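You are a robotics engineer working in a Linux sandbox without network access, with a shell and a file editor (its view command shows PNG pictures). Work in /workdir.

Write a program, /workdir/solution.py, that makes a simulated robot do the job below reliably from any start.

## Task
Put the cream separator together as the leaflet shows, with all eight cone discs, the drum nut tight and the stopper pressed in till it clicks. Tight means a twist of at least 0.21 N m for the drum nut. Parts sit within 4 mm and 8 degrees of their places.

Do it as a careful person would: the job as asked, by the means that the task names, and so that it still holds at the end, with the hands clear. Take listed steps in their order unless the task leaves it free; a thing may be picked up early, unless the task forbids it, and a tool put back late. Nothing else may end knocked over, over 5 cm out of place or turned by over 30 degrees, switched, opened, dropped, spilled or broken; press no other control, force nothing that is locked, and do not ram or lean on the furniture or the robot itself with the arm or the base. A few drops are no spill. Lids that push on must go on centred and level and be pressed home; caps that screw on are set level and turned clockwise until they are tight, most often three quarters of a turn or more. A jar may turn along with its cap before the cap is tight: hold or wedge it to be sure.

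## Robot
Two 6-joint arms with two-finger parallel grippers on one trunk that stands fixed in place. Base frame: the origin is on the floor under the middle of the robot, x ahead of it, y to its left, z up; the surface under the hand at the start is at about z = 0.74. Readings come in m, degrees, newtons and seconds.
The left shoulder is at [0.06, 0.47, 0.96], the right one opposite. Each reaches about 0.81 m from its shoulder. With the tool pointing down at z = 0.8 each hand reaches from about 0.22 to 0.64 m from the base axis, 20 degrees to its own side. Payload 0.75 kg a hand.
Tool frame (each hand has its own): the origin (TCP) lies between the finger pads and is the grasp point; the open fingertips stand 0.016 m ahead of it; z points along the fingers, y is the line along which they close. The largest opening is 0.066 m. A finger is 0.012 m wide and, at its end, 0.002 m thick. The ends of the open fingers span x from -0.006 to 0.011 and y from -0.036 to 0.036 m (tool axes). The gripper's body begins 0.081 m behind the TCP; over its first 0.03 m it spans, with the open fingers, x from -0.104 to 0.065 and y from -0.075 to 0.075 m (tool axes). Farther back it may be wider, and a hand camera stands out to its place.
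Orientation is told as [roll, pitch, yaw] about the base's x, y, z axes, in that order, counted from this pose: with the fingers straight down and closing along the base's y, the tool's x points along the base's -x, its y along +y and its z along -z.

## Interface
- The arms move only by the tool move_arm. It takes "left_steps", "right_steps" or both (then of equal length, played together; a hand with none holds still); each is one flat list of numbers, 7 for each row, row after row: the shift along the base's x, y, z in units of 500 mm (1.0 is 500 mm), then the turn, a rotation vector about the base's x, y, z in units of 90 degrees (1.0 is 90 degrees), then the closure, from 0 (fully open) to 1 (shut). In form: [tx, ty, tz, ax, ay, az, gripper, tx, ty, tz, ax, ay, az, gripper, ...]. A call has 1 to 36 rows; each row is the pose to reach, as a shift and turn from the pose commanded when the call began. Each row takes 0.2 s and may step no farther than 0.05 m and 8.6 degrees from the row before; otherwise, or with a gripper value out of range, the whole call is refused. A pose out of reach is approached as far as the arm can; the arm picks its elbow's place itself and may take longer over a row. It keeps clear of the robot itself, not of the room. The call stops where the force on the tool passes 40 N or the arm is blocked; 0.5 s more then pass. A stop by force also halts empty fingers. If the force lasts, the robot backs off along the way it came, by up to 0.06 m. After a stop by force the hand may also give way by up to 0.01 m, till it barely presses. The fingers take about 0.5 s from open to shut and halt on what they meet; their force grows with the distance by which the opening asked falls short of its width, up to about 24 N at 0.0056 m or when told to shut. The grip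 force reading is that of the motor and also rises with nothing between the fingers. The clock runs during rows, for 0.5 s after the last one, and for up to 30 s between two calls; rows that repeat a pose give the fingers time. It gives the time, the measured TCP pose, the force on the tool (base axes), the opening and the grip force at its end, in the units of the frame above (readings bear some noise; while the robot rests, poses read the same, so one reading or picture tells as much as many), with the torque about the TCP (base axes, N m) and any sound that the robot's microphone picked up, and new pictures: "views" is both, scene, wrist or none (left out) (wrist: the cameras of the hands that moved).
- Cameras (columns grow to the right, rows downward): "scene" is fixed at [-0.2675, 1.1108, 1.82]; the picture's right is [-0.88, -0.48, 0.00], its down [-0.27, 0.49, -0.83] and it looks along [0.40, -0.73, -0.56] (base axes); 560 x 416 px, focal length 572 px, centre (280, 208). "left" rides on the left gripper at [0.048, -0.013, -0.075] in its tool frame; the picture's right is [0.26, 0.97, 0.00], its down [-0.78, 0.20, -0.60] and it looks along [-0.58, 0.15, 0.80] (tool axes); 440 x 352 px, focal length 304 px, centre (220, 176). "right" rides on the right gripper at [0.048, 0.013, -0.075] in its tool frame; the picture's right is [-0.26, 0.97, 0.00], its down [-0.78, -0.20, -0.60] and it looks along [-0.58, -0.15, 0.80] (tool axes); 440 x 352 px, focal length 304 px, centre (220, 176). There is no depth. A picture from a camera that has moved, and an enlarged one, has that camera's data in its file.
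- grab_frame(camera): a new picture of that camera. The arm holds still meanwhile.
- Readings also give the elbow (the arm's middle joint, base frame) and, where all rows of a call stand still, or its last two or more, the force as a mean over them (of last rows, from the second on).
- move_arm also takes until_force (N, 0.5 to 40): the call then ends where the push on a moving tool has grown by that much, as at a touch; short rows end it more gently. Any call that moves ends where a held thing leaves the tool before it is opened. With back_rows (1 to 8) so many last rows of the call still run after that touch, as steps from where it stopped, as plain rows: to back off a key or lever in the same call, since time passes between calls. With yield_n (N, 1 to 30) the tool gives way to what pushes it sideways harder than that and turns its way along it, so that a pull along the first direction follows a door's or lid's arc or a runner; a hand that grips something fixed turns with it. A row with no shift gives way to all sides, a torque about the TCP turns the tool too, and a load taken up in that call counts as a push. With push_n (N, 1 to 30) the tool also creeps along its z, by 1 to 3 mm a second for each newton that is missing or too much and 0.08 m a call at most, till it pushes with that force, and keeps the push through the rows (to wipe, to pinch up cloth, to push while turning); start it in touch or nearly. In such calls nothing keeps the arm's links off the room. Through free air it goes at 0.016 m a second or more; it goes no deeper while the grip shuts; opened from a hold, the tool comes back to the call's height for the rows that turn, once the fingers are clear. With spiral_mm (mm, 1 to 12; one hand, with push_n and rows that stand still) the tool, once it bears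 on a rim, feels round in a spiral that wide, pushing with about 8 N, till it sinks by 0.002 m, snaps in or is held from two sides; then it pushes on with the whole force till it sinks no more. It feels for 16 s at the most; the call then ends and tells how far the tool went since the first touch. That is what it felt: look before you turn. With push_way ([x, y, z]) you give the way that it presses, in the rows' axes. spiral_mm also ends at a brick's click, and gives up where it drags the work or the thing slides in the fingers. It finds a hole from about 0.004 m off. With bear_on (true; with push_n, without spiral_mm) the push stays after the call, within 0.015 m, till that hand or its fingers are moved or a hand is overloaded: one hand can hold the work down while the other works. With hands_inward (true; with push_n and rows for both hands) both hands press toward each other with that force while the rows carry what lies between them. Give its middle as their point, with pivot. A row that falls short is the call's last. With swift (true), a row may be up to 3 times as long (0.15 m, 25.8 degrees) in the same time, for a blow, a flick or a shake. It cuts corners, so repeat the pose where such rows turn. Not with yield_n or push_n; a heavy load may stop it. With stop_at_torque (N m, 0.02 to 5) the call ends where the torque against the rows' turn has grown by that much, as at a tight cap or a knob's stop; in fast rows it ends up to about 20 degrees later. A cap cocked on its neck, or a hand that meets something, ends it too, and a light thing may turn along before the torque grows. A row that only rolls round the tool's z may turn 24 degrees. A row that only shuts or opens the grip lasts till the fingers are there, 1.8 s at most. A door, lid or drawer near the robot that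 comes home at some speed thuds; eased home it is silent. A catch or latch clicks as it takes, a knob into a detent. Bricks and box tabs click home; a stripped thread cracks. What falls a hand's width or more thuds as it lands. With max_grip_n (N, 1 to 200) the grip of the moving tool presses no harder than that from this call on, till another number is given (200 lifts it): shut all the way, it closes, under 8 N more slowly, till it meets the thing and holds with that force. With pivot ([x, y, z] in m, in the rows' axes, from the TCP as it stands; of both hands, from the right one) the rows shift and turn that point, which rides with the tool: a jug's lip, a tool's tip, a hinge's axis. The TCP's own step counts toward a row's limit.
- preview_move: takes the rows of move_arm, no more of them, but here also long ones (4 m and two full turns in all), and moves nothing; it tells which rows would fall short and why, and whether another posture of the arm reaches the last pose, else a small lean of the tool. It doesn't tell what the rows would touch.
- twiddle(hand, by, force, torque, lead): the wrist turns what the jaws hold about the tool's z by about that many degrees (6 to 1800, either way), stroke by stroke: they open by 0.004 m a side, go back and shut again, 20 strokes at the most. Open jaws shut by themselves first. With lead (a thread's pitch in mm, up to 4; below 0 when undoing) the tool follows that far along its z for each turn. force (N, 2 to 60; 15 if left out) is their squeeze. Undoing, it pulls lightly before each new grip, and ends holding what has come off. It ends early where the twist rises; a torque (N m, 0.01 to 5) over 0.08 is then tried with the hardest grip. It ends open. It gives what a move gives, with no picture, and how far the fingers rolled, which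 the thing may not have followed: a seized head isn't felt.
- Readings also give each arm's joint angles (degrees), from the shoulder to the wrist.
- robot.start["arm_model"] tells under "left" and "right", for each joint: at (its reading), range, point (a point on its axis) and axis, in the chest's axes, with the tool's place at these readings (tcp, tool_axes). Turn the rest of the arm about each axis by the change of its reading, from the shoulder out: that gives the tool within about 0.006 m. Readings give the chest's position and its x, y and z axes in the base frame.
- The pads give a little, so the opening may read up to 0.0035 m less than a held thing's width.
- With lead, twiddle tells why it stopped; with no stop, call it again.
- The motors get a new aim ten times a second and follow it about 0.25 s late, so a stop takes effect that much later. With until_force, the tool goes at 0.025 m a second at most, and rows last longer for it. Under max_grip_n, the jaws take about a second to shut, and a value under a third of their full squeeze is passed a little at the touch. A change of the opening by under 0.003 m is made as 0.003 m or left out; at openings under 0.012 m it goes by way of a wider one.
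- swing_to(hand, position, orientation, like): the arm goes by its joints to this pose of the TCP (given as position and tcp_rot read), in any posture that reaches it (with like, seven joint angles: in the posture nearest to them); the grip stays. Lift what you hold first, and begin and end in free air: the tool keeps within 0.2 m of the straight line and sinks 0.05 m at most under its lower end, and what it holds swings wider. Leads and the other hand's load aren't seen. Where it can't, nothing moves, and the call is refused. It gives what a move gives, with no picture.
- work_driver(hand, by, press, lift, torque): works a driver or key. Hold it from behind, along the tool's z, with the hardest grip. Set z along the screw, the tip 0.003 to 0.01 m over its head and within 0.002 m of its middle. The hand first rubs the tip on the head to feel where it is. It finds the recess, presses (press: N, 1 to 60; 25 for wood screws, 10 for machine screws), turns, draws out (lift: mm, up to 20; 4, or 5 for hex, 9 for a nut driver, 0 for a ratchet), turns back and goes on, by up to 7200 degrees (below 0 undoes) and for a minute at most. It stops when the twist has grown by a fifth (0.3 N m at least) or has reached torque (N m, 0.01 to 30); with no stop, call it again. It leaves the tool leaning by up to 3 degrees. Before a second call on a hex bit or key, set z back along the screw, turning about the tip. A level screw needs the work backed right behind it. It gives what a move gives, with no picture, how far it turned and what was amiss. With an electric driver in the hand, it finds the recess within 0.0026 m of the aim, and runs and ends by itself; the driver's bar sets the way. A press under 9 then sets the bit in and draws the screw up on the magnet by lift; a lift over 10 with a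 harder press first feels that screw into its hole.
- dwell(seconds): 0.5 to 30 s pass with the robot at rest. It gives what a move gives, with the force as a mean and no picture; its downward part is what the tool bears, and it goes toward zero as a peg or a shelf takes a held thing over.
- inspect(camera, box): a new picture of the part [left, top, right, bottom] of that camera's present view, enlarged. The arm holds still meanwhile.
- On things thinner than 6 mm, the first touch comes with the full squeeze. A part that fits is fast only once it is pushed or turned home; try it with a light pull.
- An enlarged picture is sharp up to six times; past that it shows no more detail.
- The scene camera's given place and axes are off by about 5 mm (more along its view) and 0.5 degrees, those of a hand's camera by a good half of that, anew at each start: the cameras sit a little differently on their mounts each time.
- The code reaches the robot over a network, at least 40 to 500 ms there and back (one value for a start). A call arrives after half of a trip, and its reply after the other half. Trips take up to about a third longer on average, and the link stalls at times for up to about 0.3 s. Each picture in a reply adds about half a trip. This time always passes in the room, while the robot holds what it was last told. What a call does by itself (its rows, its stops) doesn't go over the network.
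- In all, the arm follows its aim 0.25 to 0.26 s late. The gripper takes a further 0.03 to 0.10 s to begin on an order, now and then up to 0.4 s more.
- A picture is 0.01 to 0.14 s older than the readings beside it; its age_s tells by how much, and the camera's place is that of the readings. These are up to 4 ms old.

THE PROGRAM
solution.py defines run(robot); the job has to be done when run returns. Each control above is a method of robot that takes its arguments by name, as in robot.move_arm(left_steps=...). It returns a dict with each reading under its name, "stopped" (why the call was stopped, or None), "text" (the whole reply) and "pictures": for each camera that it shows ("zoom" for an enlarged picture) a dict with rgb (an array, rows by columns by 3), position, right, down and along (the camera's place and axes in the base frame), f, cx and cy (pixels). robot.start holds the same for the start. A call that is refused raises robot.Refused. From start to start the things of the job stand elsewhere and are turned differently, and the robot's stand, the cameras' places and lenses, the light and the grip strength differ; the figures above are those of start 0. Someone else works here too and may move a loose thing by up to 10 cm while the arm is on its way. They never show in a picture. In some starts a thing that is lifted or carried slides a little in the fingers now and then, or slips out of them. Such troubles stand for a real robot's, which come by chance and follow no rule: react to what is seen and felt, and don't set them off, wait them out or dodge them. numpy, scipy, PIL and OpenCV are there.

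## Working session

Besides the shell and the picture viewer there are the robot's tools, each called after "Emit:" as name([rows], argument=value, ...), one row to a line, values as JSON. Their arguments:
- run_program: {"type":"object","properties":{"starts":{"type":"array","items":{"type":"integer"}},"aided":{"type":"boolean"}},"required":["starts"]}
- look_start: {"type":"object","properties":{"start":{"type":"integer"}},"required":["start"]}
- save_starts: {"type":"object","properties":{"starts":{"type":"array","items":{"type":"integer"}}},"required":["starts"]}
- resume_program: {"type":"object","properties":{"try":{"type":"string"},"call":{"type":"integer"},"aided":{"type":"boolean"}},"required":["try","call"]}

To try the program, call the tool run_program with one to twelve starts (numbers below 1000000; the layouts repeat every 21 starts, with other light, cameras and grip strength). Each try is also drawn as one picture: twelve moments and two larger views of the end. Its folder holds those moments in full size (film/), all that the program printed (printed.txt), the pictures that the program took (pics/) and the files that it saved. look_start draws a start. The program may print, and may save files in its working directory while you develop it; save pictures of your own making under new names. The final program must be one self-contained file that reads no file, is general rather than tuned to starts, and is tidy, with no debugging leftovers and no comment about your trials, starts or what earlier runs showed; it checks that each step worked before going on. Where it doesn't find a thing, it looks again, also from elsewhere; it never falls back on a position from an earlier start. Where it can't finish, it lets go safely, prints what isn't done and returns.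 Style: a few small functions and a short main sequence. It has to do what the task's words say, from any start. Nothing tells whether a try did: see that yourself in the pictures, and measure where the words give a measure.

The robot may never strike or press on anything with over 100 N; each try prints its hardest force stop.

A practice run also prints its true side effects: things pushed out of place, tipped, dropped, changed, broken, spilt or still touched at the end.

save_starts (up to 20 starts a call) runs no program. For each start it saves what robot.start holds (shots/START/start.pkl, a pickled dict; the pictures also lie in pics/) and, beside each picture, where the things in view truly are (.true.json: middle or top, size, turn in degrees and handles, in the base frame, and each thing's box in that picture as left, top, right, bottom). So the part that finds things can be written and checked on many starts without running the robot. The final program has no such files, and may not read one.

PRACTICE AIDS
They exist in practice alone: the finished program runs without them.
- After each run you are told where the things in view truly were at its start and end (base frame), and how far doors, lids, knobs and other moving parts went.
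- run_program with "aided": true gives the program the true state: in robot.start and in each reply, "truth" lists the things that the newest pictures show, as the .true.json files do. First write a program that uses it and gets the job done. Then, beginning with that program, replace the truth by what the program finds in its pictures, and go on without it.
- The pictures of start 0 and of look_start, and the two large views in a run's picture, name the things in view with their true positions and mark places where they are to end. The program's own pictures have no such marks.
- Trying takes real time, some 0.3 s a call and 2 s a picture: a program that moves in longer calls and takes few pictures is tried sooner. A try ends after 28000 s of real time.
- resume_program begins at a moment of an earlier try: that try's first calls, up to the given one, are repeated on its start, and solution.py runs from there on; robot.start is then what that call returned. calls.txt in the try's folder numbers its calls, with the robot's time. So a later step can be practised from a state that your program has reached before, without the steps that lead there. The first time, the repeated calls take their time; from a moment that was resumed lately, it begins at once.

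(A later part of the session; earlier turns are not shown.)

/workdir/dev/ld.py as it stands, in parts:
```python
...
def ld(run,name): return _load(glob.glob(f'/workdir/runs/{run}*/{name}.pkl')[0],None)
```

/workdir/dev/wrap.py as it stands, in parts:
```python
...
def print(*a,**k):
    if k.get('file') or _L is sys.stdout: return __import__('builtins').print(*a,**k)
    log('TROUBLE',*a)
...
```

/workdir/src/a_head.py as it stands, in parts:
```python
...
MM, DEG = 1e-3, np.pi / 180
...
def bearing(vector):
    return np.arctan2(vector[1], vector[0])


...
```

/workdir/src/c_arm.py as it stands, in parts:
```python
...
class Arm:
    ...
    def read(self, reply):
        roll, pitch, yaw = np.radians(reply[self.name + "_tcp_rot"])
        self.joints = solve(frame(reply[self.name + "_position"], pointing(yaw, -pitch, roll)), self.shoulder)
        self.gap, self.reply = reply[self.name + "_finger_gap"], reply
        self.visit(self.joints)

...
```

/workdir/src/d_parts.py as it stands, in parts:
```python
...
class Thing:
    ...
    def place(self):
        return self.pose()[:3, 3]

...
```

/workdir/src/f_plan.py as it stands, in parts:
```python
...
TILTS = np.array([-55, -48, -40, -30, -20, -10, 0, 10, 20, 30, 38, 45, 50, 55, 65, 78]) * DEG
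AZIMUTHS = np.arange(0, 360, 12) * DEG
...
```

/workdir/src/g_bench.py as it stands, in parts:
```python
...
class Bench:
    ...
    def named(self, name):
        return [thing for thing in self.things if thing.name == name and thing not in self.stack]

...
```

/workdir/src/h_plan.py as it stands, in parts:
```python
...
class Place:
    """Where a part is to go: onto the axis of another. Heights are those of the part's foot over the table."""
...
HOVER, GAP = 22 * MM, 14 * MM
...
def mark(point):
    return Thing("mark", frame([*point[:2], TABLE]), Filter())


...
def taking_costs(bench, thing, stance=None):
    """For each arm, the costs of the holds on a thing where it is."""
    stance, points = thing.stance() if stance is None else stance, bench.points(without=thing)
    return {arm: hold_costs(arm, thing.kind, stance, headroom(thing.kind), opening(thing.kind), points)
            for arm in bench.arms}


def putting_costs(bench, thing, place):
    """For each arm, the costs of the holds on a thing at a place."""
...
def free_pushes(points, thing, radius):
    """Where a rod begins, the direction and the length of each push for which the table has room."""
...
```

```bash
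cd /workdir; cat src/e_vision.py; cat dev/wrap.py; cat dev/r1.py dev/r14.py; cat /tmp/t3.py
```

```text
# ---------------------------------------------------------------- seeing

NEARBY = np.array([[0, 0], [1.5, 0], [-1.5, 0], [0, 1.5], [0, -1.5]])


def finger_section(gap, side, height):
    """The corners of a finger's cross-section at this height over its tip, in the tool's frame."""
    inner, outer = gap / 2, gap / 2 + 2.5 * MM + 0.425 * height
    return np.array([[x, side * y, 15.5 * MM - height] for y in (inner, outer)
                     for x in (8.4 * MM + 0.205 * height, -1.3 * MM - 0.356 * height)])


def solid(corners):
    """A convex body: its corners and the planes that bound it."""
    return corners, np.unique(ConvexHull(corners).equations.round(6), axis=0)


@functools.cache
def fingers(gap):
    return [solid(np.vstack([finger_section(gap, side, height * MM) for height in span]))
            for span in ((0, 12), (12, 50, 72), (72, 92)) for side in (1, -1)]


def blocked(points, eye, planes, margin=1.3 * MM):
    """Which points a convex body hides from the eye."""
    slope = (points - eye) @ planes[:, :3].T + 1e-12
    way = (margin - planes[:, 3] - planes[:, :3] @ eye) / slope
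    return np.where(slope < 0, way, 0).max(axis=1, initial=0) < np.where(slope > 0, way, 1).min(axis=1, initial=1)


def finger_rods(gap, side):
    near, far = np.array([8.43, side * 2.49, 15.5]), np.array([-1.26, side * 0.13, 15.5])
    up_near, up_far, across = np.array([0.205, side * 0.425, -1]), np.array([-0.356, side * 0.097, -1]), 9.69 * X
    lines = ((near + 1.5 * up_near, near + 22 * up_near), (far + 0.15 * across, far + 0.85 * across),
             (far + 2 * up_far, far + 30 * up_far))
    return [(a * MM + side * gap / 2 * Y, b * MM + side * gap / 2 * Y, 0) for a, b in lines]


def sample(image, pixels):
    pixels = pixels.astype(np.float32).reshape(len(pixels), -1, 2)
    return cv2.remap(image, pixels[..., 0], pixels[..., 1], cv2.INTER_LINEAR, borderMode=cv2.BORDER_REPLICATE)


def edge_field(image):
    """Edge direction as the doubled angle, of a length that nears 1 on clear edges."""
    dx, dy = cv2.Sobel(image, -1, 1, 0, scale=1 / 8), cv2.Sobel(image, -1, 0, 1, scale=1 / 8)
    field = np.dstack([(dx * dx - dy * dy).sum(axis=2), 2 * (dx * dy).sum(axis=2)])
    return field / (np.linalg.norm(field, axis=2, keepdims=True) + 40)


class View:
    """A hand camera's picture, with the arm's readings."""

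    def __init__(self, arm, picture):
        self.arm, self.joints, self.rgb = arm, arm.joints, picture["rgb"]
        self.focal, self.centre = picture["f"], np.array([picture["cx"], picture["cy"]]) - 0.5
        self.image = cv2.GaussianBlur(16 * np.sqrt(self.rgb.astype(np.float32)), (0, 0), 0.7)
        self.field = edge_field(self.image)
        self.fingers, self.free = fingers(round(arm.gap, 3))[:4], np.zeros(self.rgb.shape[:2], np.uint8)
        self.free[3:-3, 3:-3] = 1
        for corners, _ in self.fingers:
            hull = cv2.convexHull(self.project(corners, arm.camera_in_tool()).astype(np.int32))
            cv2.fillConvexPoly(self.free, hull, 0)
            cv2.polylines(self.free, [hull], True, 0, int(self.focal / 30))

    def camera(self):
        return self.arm.tool(self.joints) @ self.arm.camera_in_tool()

    def project(self, points, camera):
        seen = apply(inverse(camera), points)
        return self.centre + self.focal * seen[:, :2] / np.maximum(seen[:, 2:], 1e-3)

    def jacobian(self, point):
        """How a frame that rides with the camera at this point moves with the state."""
        result = self.arm.jacobian(point, self.arm.mount, self.joints)
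        lever = point - self.camera()[:3, 3]
        result[:3, self.arm.mount] += np.cross(result[3:, self.arm.mount].T, lever).T
        return result

    def faces(self, thing):
        """Whether any of a thing can be in the picture."""
        camera = self.camera()
        points = apply(inverse(camera) @ thing.pose(), thing.kind.skin[::7])
        return np.any(np.all(self.focal * np.abs(points[:, :2]) < points[:, 2:] * self.centre, axis=1))

    def shows(self, points, others):
        camera = self.camera()
        shown = np.all(np.abs(self.project(points, camera) - self.centre) < self.centre - 3, axis=1)
        in_tool = apply(inverse(self.arm.tool(self.joints)), points)
        for _, planes in self.fingers:
            shown &= ~blocked(in_tool, self.arm.camera_in_tool()[:3, 3], planes)
        for other in others:
            if other and other.kind and shown.any():
                shown[shown] = ~other.hides(points[shown], camera[:3, 3])
        return shown

    def outline(self, thing, others, edges=None):
        """The visible points of a thing's edges and their steps, in the room's frame."""
        pose = thing.pose()
        edges = (edges or thing.edges)(apply(inverse(pose), self.camera()[:3, 3]))
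        points, steps = (np.vstack(column) for column in zip(*edges))
        points, steps = apply(pose, points), steps @ pose[:3, :3].T
        shown = self.shows(points, {thing, *others})
        return points[shown], steps[shown]

    def normals(self, points, steps, camera):
        """Pixels, the edges' normals there, and the length in pixels that each point stands for."""
        pixels = self.project(points, camera)
        along = (self.project(points + 0.01 * steps, camera) - pixels) * 100
        return pixels, unit(along)[:, ::-1] * [1, -1], np.linalg.norm(along, axis=1)

    def agreement(self, pixels, normals, field=None):
        """How well the picture's edges run along these, for each point and each of its places."""
        field = sample(self.field if field is None else field, pixels)
        return field[..., 0] * (normals[:, :1] ** 2 - normals[:, 1:] ** 2) + field[..., 1] * 2 * normals.prod(1)[:, None]

    def nearest_edges(self, pixels, normals, reach):
        """Signed distance along each normal to the likeliest edge, and whether there is one."""
        offsets = np.arange(-reach - 1, reach + 1.01, 0.5)
        line = pixels[:, None] + offsets[:, None] * normals[:, None]
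        aside = 1.2 * normals[:, None, ::-1] * [1, -1]
        colours = sum(sample(self.image, line + sign * aside) for sign in (-1, 0, 1)) / 3
        slope, offsets = np.linalg.norm(colours[:, 2:] - colours[:, :-2], axis=2), offsets[2:-2]
        before, here, after = slope[:, :-2], slope[:, 1:-1], slope[:, 2:]
        merit = ((here >= after) & (here > before)) * np.minimum(here, 25) * np.exp(-1.4 * (offsets / reach) ** 2)
        best = np.arange(len(pixels)), merit.argmax(axis=1)
        between = 0.25 * (before - after)[best] / np.minimum((before - 2 * here + after)[best], -1e-6)
        return offsets[best[1]] + between.clip(-0.5, 0.5), (here[best] > 5) & (merit[best] > 0)

    def painted(self, thing, others):
        """The share of a thing's sample places that have its colour."""
        radius, height, ranges = thing.kind.paint
        points = apply(thing.pose(), circle(radius * MM, (height + 0.2) * MM, 24))
        points = points[self.shows(points, {thing, *others})]
        if not len(points):
            return 0.5
        colours = sample(self.rgb, self.project(points, self.camera())).astype(np.float32) / 255
        colours = cv2.cvtColor(colours, cv2.COLOR_RGB2HSV)[:, 0]
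        colours[:, 0] = wrap(colours[:, 0], 360)
        low, high = np.transpose(ranges)
        return np.all((colours >= low) & (colours <= high), axis=1).mean()


class Fit:
    """A thing's outline drawn onto the edges of a view, from where it is believed to be or where a guess ended.

    Its support tells how much of the outline found an edge.
    """

    def __init__(self, view, thing, others, guess=None):
        view.arm.visit(view.joints)
        self.view, self.thing, self.camera, self.start, self.origin = view, thing, view.camera(), thing.pose(), thing.place()
        self.support, self.size, self.surprise, self.change = 0.0, 0.0, 0.0, np.zeros(6)
        if guess:
            back, end = self.start @ inverse(guess.start), guess.end()
            self.points, self.steps = apply(back, guess.points), guess.steps @ back[:3, :3].T
            self.change = np.concatenate([end[:3, 3] - self.origin, turn_between(self.start, end)])
        else:
            self.points, self.steps = view.outline(thing, others)
        if len(self.points) < 16:
            return
        self.jacobian = thing.jacobian() - view.jacobian(self.origin)
        sight = self.points.mean(axis=0) - self.camera[:3, 3]
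        noise = np.diag([(0.1 * MM) ** 2 + 0.0006 ** 2 * (sight @ sight)] * 3 + [(0.3 * DEG) ** 2] * 3)
        noise[:3, :3] += np.outer(sight, sight) * 0.003 ** 2
        self.prior = self.jacobian @ thing.belief.cov @ self.jacobian.T + noise
        self.size = np.minimum(view.normals(self.points, self.steps, self.camera)[2], 4).sum()
        if not guess:
            self.slide()
        for reach in (2, 2, 2, 2) if guess else (5, 3, 3, 2, 2):
            pixels, normals, weights, slopes = self.linearised()
            gaps, found = view.nearest_edges(pixels, normals, reach)
            self.improve(slopes, gaps, weights * found / (1 + (gaps / (0.3 * reach)) ** 2) ** 2, 0.3 * reach)
        self.support = np.average(view.agreement(pixels, normals)[:, 0] * found / (1 + gaps ** 4), weights=weights)
        self.surprise = self.change @ np.linalg.solve(self.prior, self.change)

    def linearised(self):
        spin = turn(self.change[3:])
        levers = (self.points - self.origin) @ spin.T
        points = self.origin + self.change[:3] + levers
        pixels, normals, lengths = self.view.normals(points, self.steps @ spin.T, self.camera)
        seen = apply(inverse(self.camera), points)
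        slopes = np.column_stack([normals, -(normals * seen[:, :2]).sum(axis=1) / seen[:, 2]])
        slopes = self.view.focal / seen[:, 2:] * slopes @ self.camera[:3, :3].T
        return pixels, normals, np.minimum(lengths / 4, 1), np.hstack([slopes, np.cross(levers, slopes)])

    def slide(self):
        """Shifts the outline as a whole to where it agrees best with the picture."""
        pixels, normals, weights, slopes = self.linearised()
        doubt = np.sqrt(np.einsum("ij,jk,ik->i", slopes, self.prior, slopes).max())
        reach = np.clip(3 * doubt, 3, 45)
        shifts = np.array(list(itertools.product(np.linspace(-reach, reach, 2 * int(reach / 1.3) + 1), repeat=2)))
        merit = weights @ self.view.agreement(pixels[:, None] + shifts, normals)
        merit *= 1 - 0.15 * (shifts ** 2).sum(axis=1) / reach ** 2
        self.improve(slopes, normals @ shifts[merit.argmax()], weights, 1.5)

    def improve(self, slopes, gaps, weights, scatter):
        weighted, firmness = slopes.T * weights / scatter ** 2, np.linalg.inv(self.prior)
        self.posterior = np.linalg.inv(weighted @ slopes + firmness)
        self.change = self.change + self.posterior @ (weighted @ gaps - firmness @ self.change)

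    def end(self):
        return nudged(self.start, self.change[:3], self.change[3:])

    def clarity(self):
        return self.support * self.size / (self.size + 100)

    def good(self, least=0.4):
        return self.support > least and self.surprise < 40

    def accept(self):
        self.thing.belief.update(self.jacobian, self.prior, self.change, self.posterior)


SCATTER = np.random.default_rng(0).standard_normal((3000, 6)) * np.linspace(0, 1.5, 3000)[:, None] ** 0.5


def seek(view, thing, others, shift, spin, count=10):
    """The best fit of a thing in a view, among those from poses about so far off (mm and degrees)."""
    def merit(index):
        thing.base = nudged(base, changes[index, :3], changes[index, 3:])
        fit = Fit(view, thing, others)
        thing.base = nudged(thing.base, axes.T @ fit.change[:3], axes.T @ fit.change[3:])
        fit = Fit(view, thing, others)
        likeness = fit.clarity() * (0.5 + 0.5 * view.painted(thing, others))
        thing.base = base
        return likeness * (1 - 0.004 * SCATTER[index] @ SCATTER[index]), index, fit

    base, changes, camera = thing.base, SCATTER @ thing.play(shift, spin).T, view.camera()
    axes = thing.holder.tool()[:3, :3] if thing.holder else np.eye(3)
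    points, steps = (column[::2] for column in view.outline(thing, others))
    if len(points) < 8:
        return Fit(view, thing, others)
    _, normals, lengths = view.normals(points, steps, camera)
    spins = Rotation.from_rotvec(changes[:, 3:] @ axes.T).as_matrix()
    moved = thing.place() + changes[:, :3] @ axes.T + np.einsum("kij,nj->nki", spins, points - thing.place())
    pixels = view.project(moved.reshape(-1, 3), camera).reshape(len(points), -1, 2)
    scores = np.minimum(lengths, 4) @ view.agreement(pixels, normals, cv2.GaussianBlur(view.field, (0, 0), 2))
    chosen = [0]
    for index in np.argsort(-scores)[:200]:
        if len(chosen) < count and np.abs(pixels[:, chosen] - pixels[:, [index]]).mean(axis=(0, 2)).min() > 2:
            chosen.append(index)
    return max(map(merit, chosen))[2]


@functools.cache
def peaks(view, kind, foot, count=20, cell=2 * MM):
    """Upright poses in which the picture shows this kind's rims, each with its score."""
    camera = view.camera()
    size = 400
    corner = camera[:2, 3] + 0.25 * camera[:2, 2] - size * cell / 2
    score = np.zeros((size, size), np.float32)
    for radius, height in kind.profile[kind.rims]:
        plane = camera[:3, :3].T @ np.column_stack([cell * X, cell * Y, [*corner, foot + height] - camera[:3, 3]])
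        lens = np.array([[view.focal, 0, view.centre[0]], [0, view.focal, view.centre[1]], Z]) @ plane
        image, free = (cv2.warpPerspective(layer, lens, (size, size), flags=cv2.INTER_LINEAR | cv2.WARP_INVERSE_MAP)
                       for layer in (view.image, view.free))
        field = edge_field(image) * free[..., None]
        span = int(radius / cell) + 2
        dy, dx = np.mgrid[-span:span + 1, -span:span + 1]
        ring, angle = np.clip(1.2 - np.abs(np.hypot(dx, dy) - radius / cell), 0, 1), 2 * np.arctan2(dy, dx)
        for layer, wave in ((field[..., 0], np.cos(angle)), (field[..., 1], np.sin(angle))):
            score += cv2.filter2D(layer, -1, ring * wave / ring.sum() / len(kind.rims))
    rows, columns = np.nonzero((score == cv2.dilate(score, np.ones((9, 9)))) & (score > 0.15))
    best = np.argsort(-score[rows, columns])[:count]
    return [(score[rows[i], columns[i]], frame([*corner + cell * np.array([columns[i], rows[i]]), foot])) for i in best]


def grid(xs, ys, z):
    return np.array(list(itertools.product(xs, ys, [z])))


@functools.cache
def sprawls(view, name):
    """Poses in which the picture shows a part lying on its side, each with its score."""
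    thing, camera, found = Thing(name, np.eye(4), Filter()), view.camera(), []
    field, fallen = cv2.GaussianBlur(view.field * view.free[..., None], (0, 0), 1.5), thing.kind.fallen()
    shifts = grid(*[np.arange(-24, 25, 3) * MM] * 2, 0)
    spots = grid(np.arange(0.22, 0.8, 0.05), np.arange(-0.95, 0.46, 0.05), TABLE)
    spots = spots[view.shows(spots, ()) & (np.linalg.norm(spots - camera[:3, 3], axis=1) < 0.5)]
    for spot, yaw in itertools.product(spots, np.arange(0, 360, 10) * DEG):
        thing.base = frame(spot, turn(yaw * Z)) @ fallen
        points, steps = (column[::2] for column in view.outline(thing, ()))
        if len(points) > 10:
            _, normals, lengths = view.normals(points, steps, camera)
            pixels = view.project((points[:, None] + shifts).reshape(-1, 3), camera).reshape(len(points), -1, 2)
            scores = lengths @ view.agreement(pixels, normals, field) / (lengths.sum() + 50)
            found.append((scores.max(), nudged(thing.base, shifts[scores.argmax()])))
    return sorted(found, key=lambda guess: -guess[0])[:60]


# ---- development wrapper
import pickle,time,os,sys,io
np.set_printoptions(precision=1,suppress=True,linewidth=200)
_L=open('log.txt','w');_N=[0];_T0=time.time();_VIEWS=[];_B=[None];_SEEN=set()
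def log(*a): print(f'[{_N[0]}]',*a,file=_L,flush=True)
TN={'necked top disc':'necked disc','milk float':'float','milk tank':'bowl','tank stopper':'stopper'}
class _Robot:
    def __init__(s,r): s.r=r;s.start=r.start;s.Refused=r.Refused
    def __getattr__(s,n):
        f=getattr(s.r,n)
        def g(**k):
            _N[0]+=1
            try: rep=f(**k)
            except Exception as e:
                log('REFUSED',n,e);raise
            if k.get('push_n'): log('PUSH',k['push_n'],rep['right_position'],rep['right_ft_force'],rep['right_finger_gap'],[t['foot_top_z'] for t in rep.get('truth',[]) if 'stopper' in t['name']])
            if rep.get('stopped'): log('STOPPED',rep['stopped'])
            for key in rep:
                if 'sound' in key or 'heard' in key: log('SOUND',rep[key])
            t=' | '.join(l for l in rep['text'].split('\n') if l and not l.startswith(('left_','right_','chest','time_s','truth','picture','right joints','left joints')))
            if t not in _SEEN or any(w in t for w in('click','thud','crack','short')): _SEEN.add(t);log('TEXT',t[:400])
            return rep
        return g
class _P(pickle.Pickler):
    def persistent_id(s,o):
        if isinstance(o,_Robot): return ('robot',)
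        if isinstance(o,Kind): return ('kind',[n for n,k in KINDS.items() if k is o][0])
        if isinstance(o,type) and o.__name__ in('Bench','Arm','Thing','Filter','Hold','Step','Place','View','Fit'): return ('cls',o.__name__)
    def reducer_override(s,o):
        if type(o).__name__ in('Bench','Arm','Thing','Filter','Hold','Step','Place','View','Fit'):
            d=dict(o.__dict__)
            if 'reply' in d: d['reply']={k:v for k,v in d['reply'].items() if k!='pictures'}
            return object.__new__,(type(o),),d
        return NotImplemented
def _load(f,robot):
    class U(pickle.Unpickler):
        def persistent_load(s,p): return robot if p[0]=='robot' else KINDS[p[1]] if p[0]=='kind' else globals()[p[1]]
    r=U(open(f,'rb')).load()
    for t in r[0].things: t.__dict__.setdefault('missed',False)
    for a in r[0].arms: a.__dict__.setdefault('retreat',Z)
    return r
def checkpoint(bench,tag,extra=None):
    pickle.dump(_SAG,open('sag.pkl','wb'))
    _P(open(f'ck_{tag}.pkl','wb')).dump((bench,_N[0],extra));log('CHECKPOINT',tag,f'{time.time()-_T0:.0f}s')
def _draw(view,things,scale=2):
    im=cv2.resize(view.rgb[...,::-1],None,fx=scale,fy=scale,interpolation=cv2.INTER_CUBIC).copy()
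    for t in things:
        if not t.kind.rims or not view.faces(t): continue
        P,_=view.outline(t,things)
        for u in view.project(P,view.camera())[::2]: cv2.circle(im,tuple(int(x) for x in np.round(((u+.5)*scale-.5)*16)),28 if t.holder else 18,(255,255,0) if t.holder else (0,255,0),-1,cv2.LINE_AA,4)
    return im
def _wrap(cls,name):
    def deco(w):
        f=getattr(cls,name) if cls else globals()[name]
        g=lambda *a,**k: w(f,*a,**k)
        if cls: setattr(cls,name,g)
        else: globals()[name]=g
    return deco
def _tilt(R): return np.array([R[0,2],R[1,2]])/DEG
def _rel(bench,t):
    p=t.pose();return f'{t.name} rel {((p[:3,3]-[*bench.stack[0].place()[:2],TABLE])/MM).round(1)} lean {_tilt(p).round(1)}' if bench.stack else ''
@_wrap(Bench,'measure')
def _(f,b,view,thing,*a,**k):
    fit=f(b,view,thing,*a,**k);_VIEWS.append((thing,fit));return fit
_CUR=[None]
@_wrap(Bench,'picture')
def _(f,b,arm):
    v=f(b,arm);_LV[0]=v
    if DRAW and _CUR[0]: _P(open(f'v_{_N[0]:04d}.pkl','wb')).dump((b,arm,arm.reply['pictures'][arm.name],*_CUR[0]))
    return v
_LV=[None]
@_wrap(Bench,'look')
def _(f,b,arm,thing,*a,**k):
    _VIEWS.clear();_CUR[0]=(thing,a);p0=thing.local();ok=f(b,arm,thing,*a,**k);_CUR[0]=None;view=_LV[0];fit=Fit(view,thing,b.things)
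    ch=np.concatenate([thing.local()[:3,3]-p0[:3,3],turn_between(p0,thing.local())])
    log('  look',arm.name[0],'held' if thing.holder else 'free','' if ok else 'BAD',f'sup {fit.support:.2f}/{fit.size:.0f} ch',(ch*[1e3,1e3,1e3,57,57,57]).round(1),_rel(b,thing),'|',' '.join(f'{t.name.split()[-1][:4]}:{x.support:.2f}/{x.size:.0f}/{x.surprise:.0f}' for t,x in _VIEWS if x.size>100 and not x.good(.5)))
    tr=arm.reply.get('truth')
    if tr:
        c=[t for t in tr if TN.get(t['name'],t['name'])==thing.name]
        if c:
            t=min(c,key=lambda t:np.linalg.norm(t['centre']-thing.place()-thing.kind.height/2*Z));log('     truth',t['centre'],t['foot_top_z'],'yaw',t['yaw'],'tilt',t['tilt'],'est',(thing.place()+thing.pose()[:3,2]*thing.kind.height/2).round(4).tolist(),round(thing.yaw()/DEG))
    if DRAW: cv2.imwrite(f'look_{_N[0]:04d}.jpg',_draw(view,b.things),[1,88])
    return ok
def print(*a,**k):
    if k.get('file') or _L is sys.stdout: return __import__('builtins').print(*a,**k)
    log('TROUBLE',*a)
@_wrap(Bench,'search')
def _(f,b,t): log(' SEARCH',t.name,t.place().round(3).tolist());r=f(b,t);log(' FOUND',t.name,t.place().round(3).tolist());return r
@_wrap(Bench,'likeness')
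def _(f,b,t,place,*a):
    r=f(b,t,place,*a)
    if b.stack and r[0]>.27: log('  likeness',r[1][:3,3].round(3).tolist(),round(np.degrees(np.arccos(min(r[1][2,2],1)))),round(r[0],2),a[-1])
    return r
@_wrap(None,'move')
def _(f,b,t,h,*a):
    log(' MOVE',t.name,t.place().round(3).tolist(),h.arm.name,f'cost {h.cost:.1f} tilt {h.tilt/DEG:.0f} side {h.side} az {h.taking/DEG:.0f} {h.putting/DEG:.0f} to {h.place.anchor.name} {h.place.anchor.place()[:2].round(3).tolist()}');r=f(b,t,h,*a)
    log(' MOVED',r,_rel(b,t),f'yaw {(t.yaw()-b.stack[0].yaw())/DEG:.0f} aside {h.place.aside(t)/MM:.1f} over {(t.highest()-h.place.seat)/MM:.1f}');return r
@_wrap(Arm,'settle')
def _(f,arm,pose,point=(0,0,0),*a,**k):
    e=lambda: (apply(arm.tool(),np.array(point))-apply(pose,np.array(point)))/MM
    e0=e();n=_N[0];r=f(arm,pose,point,*a,**k);log('  settle',e0,'->',e(),'rot',turn_between(pose,arm.tool())/DEG,'calls',_N[0]-n,'F',arm.reply[arm.name+'_ft_force']);return r
@_wrap(Arm,'straight')
def _(f,arm,pose,*a,**k):
    r=f(arm,pose,*a,**k);log('  straight to z',round((pose[2,3]-TABLE)/MM,1),'err',(arm.tool()[:3,3]-pose[:3,3])/MM,'F',arm.reply[arm.name+'_ft_force'],'gap',round(arm.gap/MM,1),_held(arm));return r
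@_wrap(Arm,'bear_down')
def _(f,arm,pose,point):
    s0=arm.send
    def send(*a,**k):
        r=s0(*a,**k);log('   PRESS at',(apply(arm.tool(),point)-apply(pose,point))/MM,'rot',turn_between(pose,arm.tool())/DEG,'F',arm.reply[arm.name+'_ft_force'],'gap',round(arm.gap/MM,1));return r
    arm.send=send
    try: return f(arm,pose,point)
    finally: del arm.send
@_wrap(Arm,'grip')
def _(f,arm,gap,*a,**k):
    p=arm.tool()[:3,3];r=f(arm,gap,*a,**k);log('  grip',round(gap/MM,1),'->',round(arm.gap/MM,1),arm.reply[arm.name+'_finger_force'],'moved',(arm.tool()[:3,3]-p)/MM);return r
@_wrap(Bench,'go')
def _(f,b,arm,goal,*a,**k):
    t=time.time();r=f(b,arm,goal,*a,**k);log('  go',arm.name,(goal/DEG).round(),'err',(arm.tool()[:3,3]-arm.tool(goal)[:3,3])/MM,f'{time.time()-t:.1f}s');return r
def _held(arm):
    return ' '.join(f'foot {t.level()/MM:.1f}' for t in (_B[0].things if _B[0] else []) if t.holder is arm)
@_wrap(None,'twist')
def _(f,thing,hold,*a,**k):
    r=f(thing,hold,*a,**k);arm=hold.arm;log('  twist az',round(hold.putting/DEG),'got',round(bearing(-arm.tool()[:3,0])/DEG),_held(arm),'F',arm.reply[arm.name+'_ft_force'],'M',arm.reply[arm.name+'_moment']);return r
_SAG=[]
@_wrap(Arm,'play')
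def _(f,arm,path,*a,**k):
    j0=arm.joints;r=f(arm,path,*a,**k);_SAG.append((arm.name,arm.aim,arm.joints,path[-1]-path[max(-4,-len(path))],path[-1]-j0));return r
STEPS=DRUM+COVERS
def devstart(robot):
    robot=_Robot(robot)
    if RESUME:
        bench,_N[0],extra=_load(RESUME,robot)
        pass
    else: bench,extra=Bench(robot),None
    _B[0]=bench
    return bench,extra
@_wrap(Bench,'tour')
def _(f,b,arm,*a):
    vs=f(b,arm,*a);_TOUR.extend((arm.name,v.joints,v.pic) for v in vs);pickle.dump((arm.robot.start,_TOUR),open('tour.pkl','wb'));return vs
_TOUR=[]
@_wrap(View,'__init__')
def _(f,v,arm,picture): f(v,arm,picture);v.pic=picture
@_wrap(None,'lay_down')
def _(f,b,t,h):
    log(' MOVE laydown');r=f(b,t,h);log(' MOVED laydown',t.middle().round(3).tolist(),_tilt(t.pose()));return r
@_wrap(None,'feel')
def _(f,t,h,o):
    f(t,h,o);log(' MOVE peck',round(t.level()/MM,1))
def run(robot):
    bench,first=devstart(robot)
    try:
        if first is None:
            bench.survey();first=FIRST
            for t in bench.things: log(t.name,t.place().round(4).tolist(),round(bearing(t.pose()[:3,0])/DEG))
        for i in range(first,LAST):
            checkpoint(bench,i,i);log('STEP',i,STEPS[i].name)
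            if i in (0,14): make_way(bench,*((COVERS,EASY) if i else (STEPS,2*HARD-3)))
            assemble(bench,STEPS[i])
        checkpoint(bench,LAST,LAST);log('ALL DONE')
    except Trouble as e: log('GAVE UP',e)
    bench.park()
def run(robot):
    bench,first=devstart(robot)
    try:
        if first is None:
            bench.survey();first=14
            checkpoint(bench,0,0)
            make_way(bench,STEPS,2*HARD-3)
        for i in range(first,LAST):
            checkpoint(bench,i,i);log('STEP',i,STEPS[i].name)
            assemble(bench,STEPS[i])
        checkpoint(bench,LAST,LAST);log('ALL DONE')
    except Trouble as e: log('GAVE UP',e)
    bench.park()
exec(open('/workdir/dev/ld.py').read())
log=lambda *a:0
b=ld('049_start45','ck_0')[0]
i=13;step=STEPS[i];thing=step.part(b);later=foreseen(b,STEPS[:i]);rod=b.named('stopper')[0]
np.set_printoptions(precision=3)
print(thing.place())
t0=time.time()
points=b.points(without=thing)
spots = list(itertools.islice(handy_spots(points, {b, later}, thing), 12));print(len(spots),[((s-thing.place())[:2]*1000).round().tolist() for s in spots],time.time()-t0)
def remainder(goal):
        return min((np.linalg.norm(spot - goal) + 50 * MM * (room_along(points, goal, spot) < thing.kind.radius) for spot in spots), default=np.inf) / MM
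print('now',remainder(thing.place()))
rated = sorted([(remainder(thing.place() + length * direction), round(bearing(direction)/DEG),length) for start, direction, length in free_pushes(points, thing, .0156)])
print([(round(a),d,round(l*1000)) for a,d,l in rated])
h,way=plan_push(b,later,thing,rod);print(h.cost,way,time.time()-t0)
```

```bash
cd /workdir; cat dev/ld.py dev/dry.py dev/map2.py dev/pushopts.py; cat dev/ev.sh; grep -h "^\[.*\] [a-z].* \[" runs/049_start45/log.txt | head -30
```

```text
import glob,os,sys
os.chdir('/tmp')
src=''.join(open(f).read() for f in sorted(glob.glob('/workdir/src/*.py')))+'\nDRAW=False;LAST=0;RESUME=None\n'+open('/workdir/dev/wrap.py').read().replace("_L=open('log.txt','w')","_L=sys.stdout")
exec(src,globals())
def ld(run,name): return _load(glob.glob(f'/workdir/runs/{run}*/{name}.pkl')[0],None)
exec(open('/workdir/dev/ld.py').read())
log=lambda *a:0
RT=[]
def goto(b,arm,goal,what,load=()):
    t0=time.time()
    other=b.left if arm is b.right else b.right;other.joints=posture(other,*PARKED[other.name])
    try:
        rows=route(arm,goal,b.points(),load)
        c=min(room(arm,r,arm.gap,b.points(),load)[1].min() for r in rows)
        if time.time()-t0>2.5 or c<5*MM: print('      slow/tight route',what,f'{time.time()-t0:.1f}s rows {len(rows)} body {c/MM:.0f}')
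    except Trouble as e: print('      NO ROUTE',what,(arm.joints/DEG).round(),(goal/DEG).round())
    arm.joints=goal
def move(b,t,h,work=None):
    if work: return
    if t.kind.slender and not h.place.fasten: return lay(b,t,h)
    if h.place.anchor not in b.stack or h.cost>4: print('  ',t.name,t.place()[:2].round(2).tolist(),h.arm.name,f'cost {h.cost:.1f} tilt {h.tilt/DEG:.0f} az {h.taking/DEG:.0f} {h.putting/DEG:.0f} to {h.place.anchor.name}',h.place.anchor.place()[:2].round(2).tolist()) if t.name!='cone disc' or h.cost>8 else 0
    if ROUTES:
        arm,k,pl=h.arm,t.kind,h.place;g=t.stance()@hand_on(k,h.tilt,h.side,h.taking);arm.gap=FULL_GAP
        goto(b,arm,arm.joints_for(nudged(g,headroom(k)*line_up(b,t,h))),'to '+t.name)
        t.suppose(inverse(g)@t.pose(),(0,0,0),(0,0,0),arm);arm.gap=k.grip[3];arm.joints=arm.raised(arm.joints_for(g),g[2,3]+HOVER+(t.stand.kind.height-k.rest if t.stand else 0))
        goto(b,arm,arm.joints_for(tool_for(t,h,pl.top+HOVER)),'with '+t.name,[solid(apply(t.local(),k.skin[::3]))])
        j=arm.joints_for(tool_for(t,h,pl.release or pl.seat));arm.joints=arm.raised(j,TABLE+max(pl.top,pl.seat+k.height)+35*MM);arm.gap=FULL_GAP
    t.suppose(frame((0,0,0),turn((h.place.yaw or 0)*Z)),(0,0,0));expect(t,h.place)
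    if ROUTES:
        arm=b.nearest_arm(t.place())
        j=next(b.viewpoints(arm,t.place()+.7*k.height*Z,.2),None)
        if j is None: print('      NO VIEW',t.name)
        else: goto(b,arm,j,'view '+t.name)
    return True
def lay(b,t,h):
    t0=time.time();t.holder=h.arm;t.stand=None;t.base=inverse(h.arm.tool())@t.base
    try: lying,tilt=lying_place(b,t,h)
    except Trouble as e: print('   NO LAY');t.suppose(t.pose(),(0,0,0));return
    t.suppose(lying,(0,0,0));c=taking_costs(b,t)[b.right].min(axis=(1,2))
    print('     lay',t.middle()[:2].round(2).tolist(),'yaw',round(bearing(lying[:3,2])/DEG),'tilt',round(tilt/DEG),{round(x/DEG):round(y,1) for x,y in zip(TILTS,c) if y<99},f'{time.time()-t0:.0f}s');return True
def push(b,later,t):
    t0=time.time();h,way=plan_push(b,later,t,b.named('stopper')[0])
    if way is None or h.cost==np.inf: print('   NO PUSH',t.name);return False
    print('   push',t.name,t.place()[:2].round(2).tolist(),(way[:2]/MM).round(),f'cost {h.cost:.1f} tilt {h.tilt/DEG:.0f} az {h.taking/DEG:.0f} {h.putting/DEG:.0f} {time.time()-t0:.0f}s');t.suppose(nudged(t.pose(),way-8*MM*unit(way)),(0,0,0));lay(b,b.named('stopper')[0],h);return True
ROUTES=not os.environ.get('NOROUTE')
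for tr in sys.argv[1:]:
    b=ld(tr,'ck_0')[0];t0=time.time();print('==',tr,'housing',b.stack[0].place().round(3).tolist(),flush=True)
    for steps,ahead,limit in ((DRUM,DRUM+COVERS,2*HARD-3),(COVERS,COVERS,EASY)):
        make_way(b,ahead,limit);print('   --')
        for s in steps:
            try: assemble(b,s)
            except Trouble as e: print('   FAIL',e);t=s.part(b);expect(t,s.place(b));b.stack.append(t)
    print(f'   {time.time()-t0:.0f}s',flush=True)
exec(open('/workdir/dev/ld.py').read())
ims=[]
for tr in sys.argv[1:]:
    b=ld(tr,'ck_0')[0]
    im=np.full((400,560,3),255,np.uint8)
    def px(p): return (int(250-(p[1]+0.1)*700),int(390-(p[0]-0.25)*700))
    for t in b.things:
        for p in t.skin(): cv2.circle(im,px(p),0,(int(min(255,(p[2]-.74)*2000)),0,0),-1)
    for t in b.things:
        if t.name not in('cone disc','peg','bar','block'): cv2.putText(im,t.name.split()[-1],px(t.place()),0,.45,(0,0,255),1)
    for a in b.arms:
        for r in (0.6,0.7,0.76): cv2.circle(im,px(a.shoulder),int(r*700),(0,150,0) if a.side>0 else (0,160,255),1)
    cv2.putText(im,tr,(5,15),0,.6,(0,0,0),1);cv2.rectangle(im,(0,0),(559,399),(0,0,0))
    ims.append(im)
while len(ims)%3: ims.append(ims[0]*0)
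cv2.imwrite('/tmp/map.png',np.vstack([np.hstack(ims[i:i+3]) for i in range(0,len(ims),3)]))
exec(open('/workdir/dev/ld.py').read())
for tr in sys.argv[1:]:
    b=ld(tr,'ck_0')[0];t=b.named('drum nut')[0];later=foreseen(b,DRUM[:-1]);p=t.place();rod=b.named('stopper')[0]
    if tr.endswith('10'): b=later
    print(tr,'nut',p.round(3).tolist(),'housing',b.stack[0].place().round(3).tolist())
    taking=taking_costs(b,rod);points=b.points(without=t)[:,:2];radius=.0156;level=0
    for start,direction,length in free_pushes(points,t,radius):
        if length>.051: continue
        out=[]
        for slant in (0,12*DEG,24*DEG):
            back, way = slant * (t.kind.height - level) * direction, (min(length, 60 * MM) + GAP - 6 * MM) * direction
            places = [Place(mark(point), level + 6 * MM, t.kind.height, slant=slant) for point in (start - back, start + way)]
            first, last = (putting_costs(b, rod, place) for place in places)
            hold = either_arm(taking, {arm: np.maximum(first[arm], last[arm]) for arm in first}, places[0])
            out.append(f'{hold.cost:6.1f} t{hold.tilt/DEG:4.0f} az{hold.putting/DEG:4.0f}' if hold.cost<np.inf else '     -            ')
        print(f'dir {bearing(direction)/DEG:5.0f} len {length/MM:3.0f}',' | '.join(out))
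#!/bin/bash
# ev.sh try [width] : events
grep -E "TROUBLE|GAVE|SEARCH|FOUND|STOPPED|SOUND|ALL DONE|MOVE|BAD|TUCK|thud|likeness" /workdir/runs/$1/log.txt | sed -e 's/  */ /g' -e 's/\[ /[/g' -e 's/; the commanded.*//' | cut -c1-${2:-150}
[2]   go right [ 70. -12. 111.  -0.  97.   0.] err [ 0.8 -0.3 -1.4] 1.5s
[4]   go right [ 44. -12. 111.  -0.  97.  -0.] err [-1.1  1.9 -0. ] 0.4s
[6]   go right [ 18. -12. 111.   0.  97.   0.] err [ 0.1 -1.   2.5] 0.4s
[8]   go right [ -8. -12. 111.  -0.  97.  -0.] err [ 0.8 -0.3 -1.1] 0.5s
[10]   go right [-34. -12. 111.  -0.  97.  -0.] err [-0.7  0.5 -1. ] 0.4s
[12]   go right [-28.  30.  52.   0.  98.   0.] err [-3.2 -3.2  1. ] 0.7s
[14]   go right [-6. 30. 52.  0. 98. -0.] err [ 0.9 -0.1 -5.9] 0.6s
[16]   go right [16. 30. 52.  0. 98. -0.] err [-0.2 -0.1  1.2] 0.5s
[18]   go right [38. 30. 52.  0. 98. -0.] err [ 1.4 -1.   0.7] 0.5s
[20]   go right [60. 30. 52.  0. 98. -0.] err [-0.9  0.2 -5. ] 0.5s
[22]   go right [ 45.  23.  70.   0.  58. 150.] err [0.4 2.9 4.2] 1.3s
[24]   go right [ 20.  23.  70.  -0.  58. 150.] err [ 0.3 -0.6  2.1] 0.6s
[26]   go right [ -5.  23.  70.  -0.  58. 150.] err [-1.2 -0.6 -2.2] 0.6s
[29]   go left [-15. -12. 111.  -0.  97.  -0.] err [0.2 1.  0. ] 1.7s
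[31]   go left [-42. -12. 111.  -0.  97.  -0.] err [ 2.2  1.6 -0.5] 0.4s
[33]   go left [-70. -12. 111.   0.  97.  -0.] err [-1.2 -2.2  2. ] 0.4s
[35]   go left [-70.  30.  52.   0.  98.  -0.] err [-0.2  1.2  2. ] 0.6s
[37]   go left [-50.  30.  52.   0.  98.  -0.] err [ 0.4 -2.4  0.2] 0.5s
[39]   go left [-30.  30.  52.   0.  98.  -0.] err [-1.1  0.1  0.4] 0.6s
[41]   go left [-10.  30.  52.   0.  98.   0.] err [ 0.1  0.5 -4.7] 0.5s
[43]   go left [ -25.   18.   76.   -0.   56. -150.] err [3.4 3.2 3.8] 1.2s
[45]   go left [ -50.   18.   76.   -0.   56. -150.] err [-0.5  0.1  0.6] 0.6s
[46]  MOVE skim milk spout [0.324, -0.357, 0.739] right cost 0.4 tilt 0 side -1 az 96 312 to housing [0.523, -0.147]
[49]   go right [ 20.   9. 121.   1.  51. -76.] err [ 1.7 -0.8 -0. ] 2.7s
[50]   look r free  sup 0.72/697 ch [-1.   0.1  0.3  0.1  0.1  0. ] skim milk spout rel [-200.1 -210.3   -0.2] lean [ 0.3 -0.2] | 
[50]      truth [0.322, -0.395, 0.779] [0.74, 0.819] yaw -91.0 tilt 0 est [0.3231, -0.3572, 0.7793] -90
[51]   settle [ 0.7 -0.8 -0.1] -> [ 0.7 -0.8 -0.1] rot [-0.1 -0.1 -0.1] calls 0 F [1.6, -0.7, 3.7]
[52]   settle [ 0.  -0.2 -0. ] -> [ 0.  -0.2 -0. ] rot [-0.1 -0.   0. ] calls 0 F [2.5, -0.2, 3.8]
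[53]   look r free  sup 0.65/387 ch [ 0.2 -0.  -0.2  0.1 -0.1 -1. ] skim milk spout rel [-199.8 -210.3   -0.5] lean [ 0.2 -0.3] | 
[53]      truth [0.322, -0.395, 0.779] [0.74, 0.819] yaw -91.0 tilt 0 est [0.3232, -0.3573, 0.779] -91
```

View /tmp/map.png

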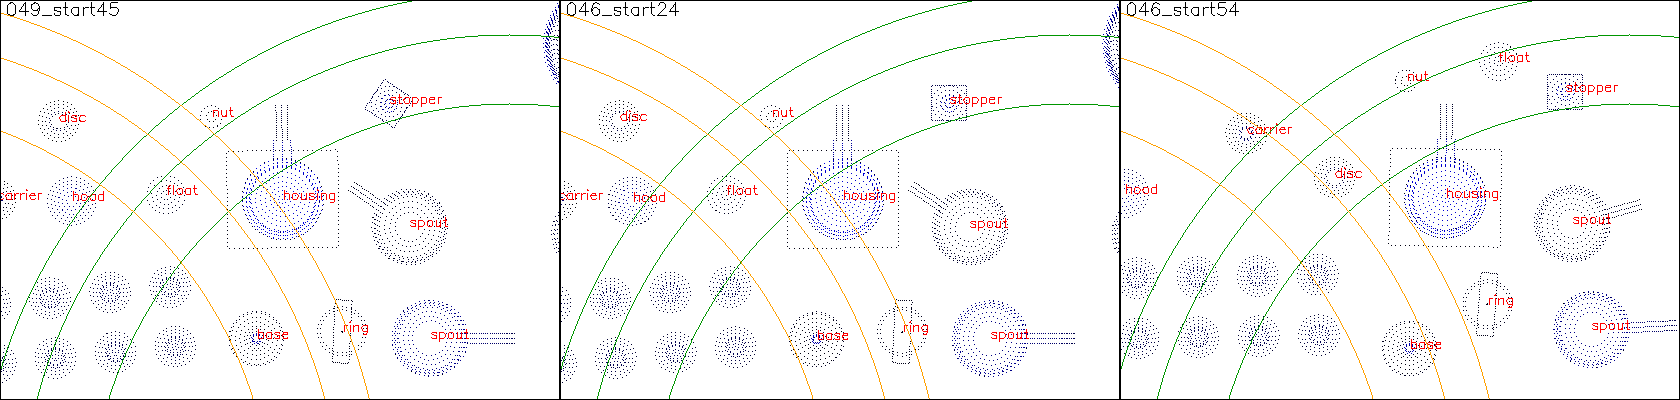

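```bash
cd /workdir; cat > /tmp/t4.py <<'E'
exec(open('/workdir/dev/ld.py').read())
log=lambda *a:0
b=ld(sys.argv[1],'ck_0')[0]
np.set_printoptions(precision=3)
t=b.named('drum nut')[0];rod=b.named('stopper')[0]
print(t.place(),b.stack[0].place(),rod.place())
taking=taking_costs(b,rod)
for a in b.arms: print(a.name,{round(x/DEG):round(y,1) for x,y in zip(TILTS,taking[a].min(axis=(1,2))) if y<999})
points=b.points(without=t)
for start,direction,length in free_pushes(points,t,.0156):
    if length>.03: continue
    out=[]
    for slant in AZIMUTHS[:4]:
        back, way = slant * (t.kind.height) * direction, (length + GAP - 6 * MM) * direction
        places = [Place(mark(point), 6 * MM, t.kind.height, slant=slant) for point in (start - back, start + way)]
        first, last = (putting_costs(b, rod, place) for place in places)
        c=np.maximum(first[b.right],last[b.right]);i,j,k=np.unravel_index(c.argmin(),c.shape)
        out.append(f'{first[b.right].min():5.1f} {last[b.right].min():5.1f} {c.min():5.1f} t{TILTS[i]/DEG:3.0f} a{AZIMUTHS[k]/DEG:3.0f} L{np.maximum(first[b.left],last[b.left]).min():5.1f}')
    print(f'dir {bearing(direction)/DEG:5.0f}',' | '.join(out),flush=True)
E
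time python3 /tmp/t4.py 049_start45
```

```text
[ 0.64  -0.045  0.74 ] [ 0.523 -0.147  0.74 ] [ 0.66  -0.299  0.744]
right {-55: np.float64(1.9), -48: np.float64(1.5), -40: np.float64(1.1), -30: np.float64(0.7), -20: np.float64(0.5), 20: np.float64(0.4), 30: np.float64(0.6), 38: np.float64(1.0), 45: np.float64(1.3), 50: np.float64(1.6), 55: np.float64(1.9), 65: np.float64(5.6), 78: np.float64(6.8)}
left {}
dir     0   3.9   inf   inf t-55 a  0 L  inf |   3.1   6.0   6.4 t 38 a  0 L  3.8 |   2.3   4.9   4.9 t 20 a  0 L  2.2 |   2.0   6.0   6.0 t  0 a  0 L  1.6
dir    12   4.7   inf   inf t-55 a  0 L  inf |   2.7   6.0   inf t-55 a  0 L  3.7 |   2.1   4.8   inf t-55 a  0 L  2.1 |   2.0   6.0   inf t-55 a  0 L  1.6
dir    24   4.3   inf   inf t-55 a  0 L  inf |   3.5   6.1   inf t-55 a  0 L  3.2 |   3.1   4.8   inf t-55 a  0 L  2.1 |   2.1   5.9   inf t-55 a  0 L  1.5
dir    36   5.3   inf   inf t-55 a  0 L  inf |   5.0   6.2   inf t-55 a  0 L  2.8 |   5.5   4.9   inf t-55 a  0 L  2.1 |   3.3   5.8   inf t-55 a  0 L  1.5
dir    48   6.1   inf   inf t-55 a  0 L  inf |   3.4   5.9   inf t-55 a  0 L  2.8 |   3.9   4.8   inf t-55 a  0 L  2.1 |  12.4   5.7   inf t-55 a  0 L  1.5
dir    60  18.4   inf   inf t-55 a  0 L  inf |   2.6   5.6   inf t-55 a  0 L  3.1 |   2.4   4.6   inf t-55 a  0 L  2.3 |   inf   5.7   inf t-55 a  0 L  1.5
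dir    72   inf   inf   inf t-55 a  0 L  inf |   3.7   5.5   inf t-55 a  0 L  inf |   2.6   4.4   inf t-55 a  0 L  2.3 |   inf   5.6   inf t-55 a  0 L  1.7
dir    84   inf   inf   inf t-55 a  0 L  inf |   5.7   5.8   inf t-55 a  0 L  inf |   2.7   4.5   inf t-55 a  0 L  2.9 |   inf   5.2   inf t-55 a  0 L  2.4
dir    96   9.5   inf   inf t-55 a  0 L  inf |   6.0   6.0   inf t-55 a  0 L  inf |   2.8   4.7   inf t-55 a  0 L  inf |   4.6   4.9   inf t-55 a  0 L  3.2
dir   108  14.0   inf   inf t-55 a  0 L  inf |   6.7   5.6   inf t-55 a  0 L  inf |   5.3   4.6   inf t-55 a  0 L  inf |   inf   4.8   inf t-55 a  0 L  3.9
dir   120   inf  12.8   inf t-55 a  0 L  inf |   5.5   5.3   inf t-55 a  0 L  inf |   4.7   4.5   inf t-55 a  0 L  inf |   5.3   4.9   inf t-55 a  0 L  inf
dir   132   inf  12.0   inf t-55 a  0 L  inf |  49.2   5.5   inf t-55 a  0 L  inf |   inf   4.4   inf t-55 a  0 L  inf |  14.6   5.0   inf t-55 a  0 L  inf
dir   144  30.7  12.7   inf t-55 a  0 L  inf |   inf   5.7   inf t-55 a  0 L  inf |   inf   4.5   inf t-55 a  0 L  inf |   inf   5.0   inf t-55 a  0 L  inf
dir   156   7.7  13.4   inf t-55 a  0 L  inf |   inf   5.9   inf t-55 a  0 L  inf |   inf   4.7   inf t-55 a  0 L  inf |   inf   5.2   inf t-55 a  0 L  inf
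dir   168  14.6  12.7   inf t-55 a  0 L  inf |  54.6   6.0   inf t-55 a  0 L  inf |   inf   4.9   inf t-55 a  0 L  inf |   inf   5.5   inf t-55 a  0 L  4.1
dir   180  12.7  12.5   inf t-55 a  0 L  inf |  17.7   6.1   inf t-55 a  0 L  inf |   inf   5.1   inf t-55 a  0 L  inf |   inf   5.6   inf t-55 a  0 L  3.1
dir  -168   7.1  12.7   inf t-55 a  0 L  inf |   inf   6.2   inf t-55 a  0 L  inf |   inf   5.4   inf t-55 a  0 L  2.8 |   inf   5.6   inf t-55 a  0 L  2.5
dir  -156   6.2  13.4   inf t-55 a  0 L  inf |  29.4   6.4   inf t-55 a  0 L  inf |   inf   5.5   inf t-55 a  0 L  2.4 |   inf   5.7   inf t-55 a  0 L  1.7
dir  -144   6.6  12.8   inf t-55 a  0 L  inf |  10.4   6.4   inf t-55 a  0 L  3.0 |   inf   5.4   inf t-55 a  0 L  2.3 |   inf   6.3   inf t-55 a  0 L  1.5
dir  -132   6.3  11.9   inf t-55 a  0 L  inf |   8.0   6.4   inf t-55 a  0 L  2.6 |   inf   5.4   inf t-55 a  0 L  2.3 |   inf   7.6   inf t-55 a  0 L  1.5
dir  -120   7.1  12.2   inf t-55 a  0 L  inf |   7.9   6.2   inf t-55 a  0 L  2.6 |   inf   5.5   inf t-55 a  0 L  2.1 |  21.9  10.1   inf t-55 a  0 L  1.5
dir  -108   6.6  13.1   inf t-55 a  0 L  inf |   4.6   6.5   inf t-55 a  0 L  2.7 |   5.1   5.8   inf t-55 a  0 L  2.1 |   7.8  10.0   inf t-55 a  0 L  1.5
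dir   -96   5.2  11.9   inf t-55 a  0 L  inf |   4.3   6.9   inf t-55 a  0 L  3.5 |   4.3   5.9   inf t-55 a  0 L  2.1 |   5.1  10.5   inf t-55 a  0 L  1.6
dir   -84   4.3  11.0   inf t-55 a  0 L  inf |   4.9   6.6   inf t-55 a  0 L  3.7 |   4.1   5.8   inf t-55 a  0 L  2.1 |   3.8  10.2   inf t-55 a  0 L  1.7
dir   -72   5.3  12.7   inf t-55 a  0 L  inf |   5.0   6.3   inf t-55 a  0 L  3.8 |   4.1   5.7   inf t-55 a  0 L  2.2 |   3.4   9.3   inf t-55 a  0 L  1.7
dir   -60   3.9  13.4   inf t-55 a  0 L  inf |   3.2   6.2   inf t-55 a  0 L  3.8 |   4.0   5.7   inf t-55 a  0 L  2.2 |   3.3   8.8   inf t-55 a  0 L  1.7
dir   -48   5.1  12.8   inf t-55 a  0 L  inf |   3.1   6.4   6.4 t 38 a  0 L  3.9 |   2.5   5.7   5.7 t 20 a  0 L  2.2 |   3.1   6.9   inf t-55 a  0 L  1.7
dir   -36   4.3  14.1  14.1 t 55 a  0 L  inf |   3.5   6.5   6.5 t 38 a  0 L  3.9 |   2.6   5.6   5.6 t 20 a  0 L  2.2 |   2.2   6.4   6.4 t  0 a  0 L  1.7
dir   -24   4.7  14.0  14.0 t 55 a  0 L  inf |   3.5   6.3   6.3 t 38 a  0 L  3.9 |   2.7   5.3   5.3 t 20 a  0 L  2.2 |   2.5   6.2   6.2 t  0 a  0 L  1.7
dir   -12   4.6   inf   inf t-55 a  0 L  inf |   2.7   6.1   6.1 t 38 a  0 L  3.8 |   2.2   5.1   5.1 t 20 a  0 L  2.2 |   2.1   6.1   6.1 t  0 a  0 L  1.7
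real	0m28.916s
user	0m29.042s
sys	0m0.056s
```

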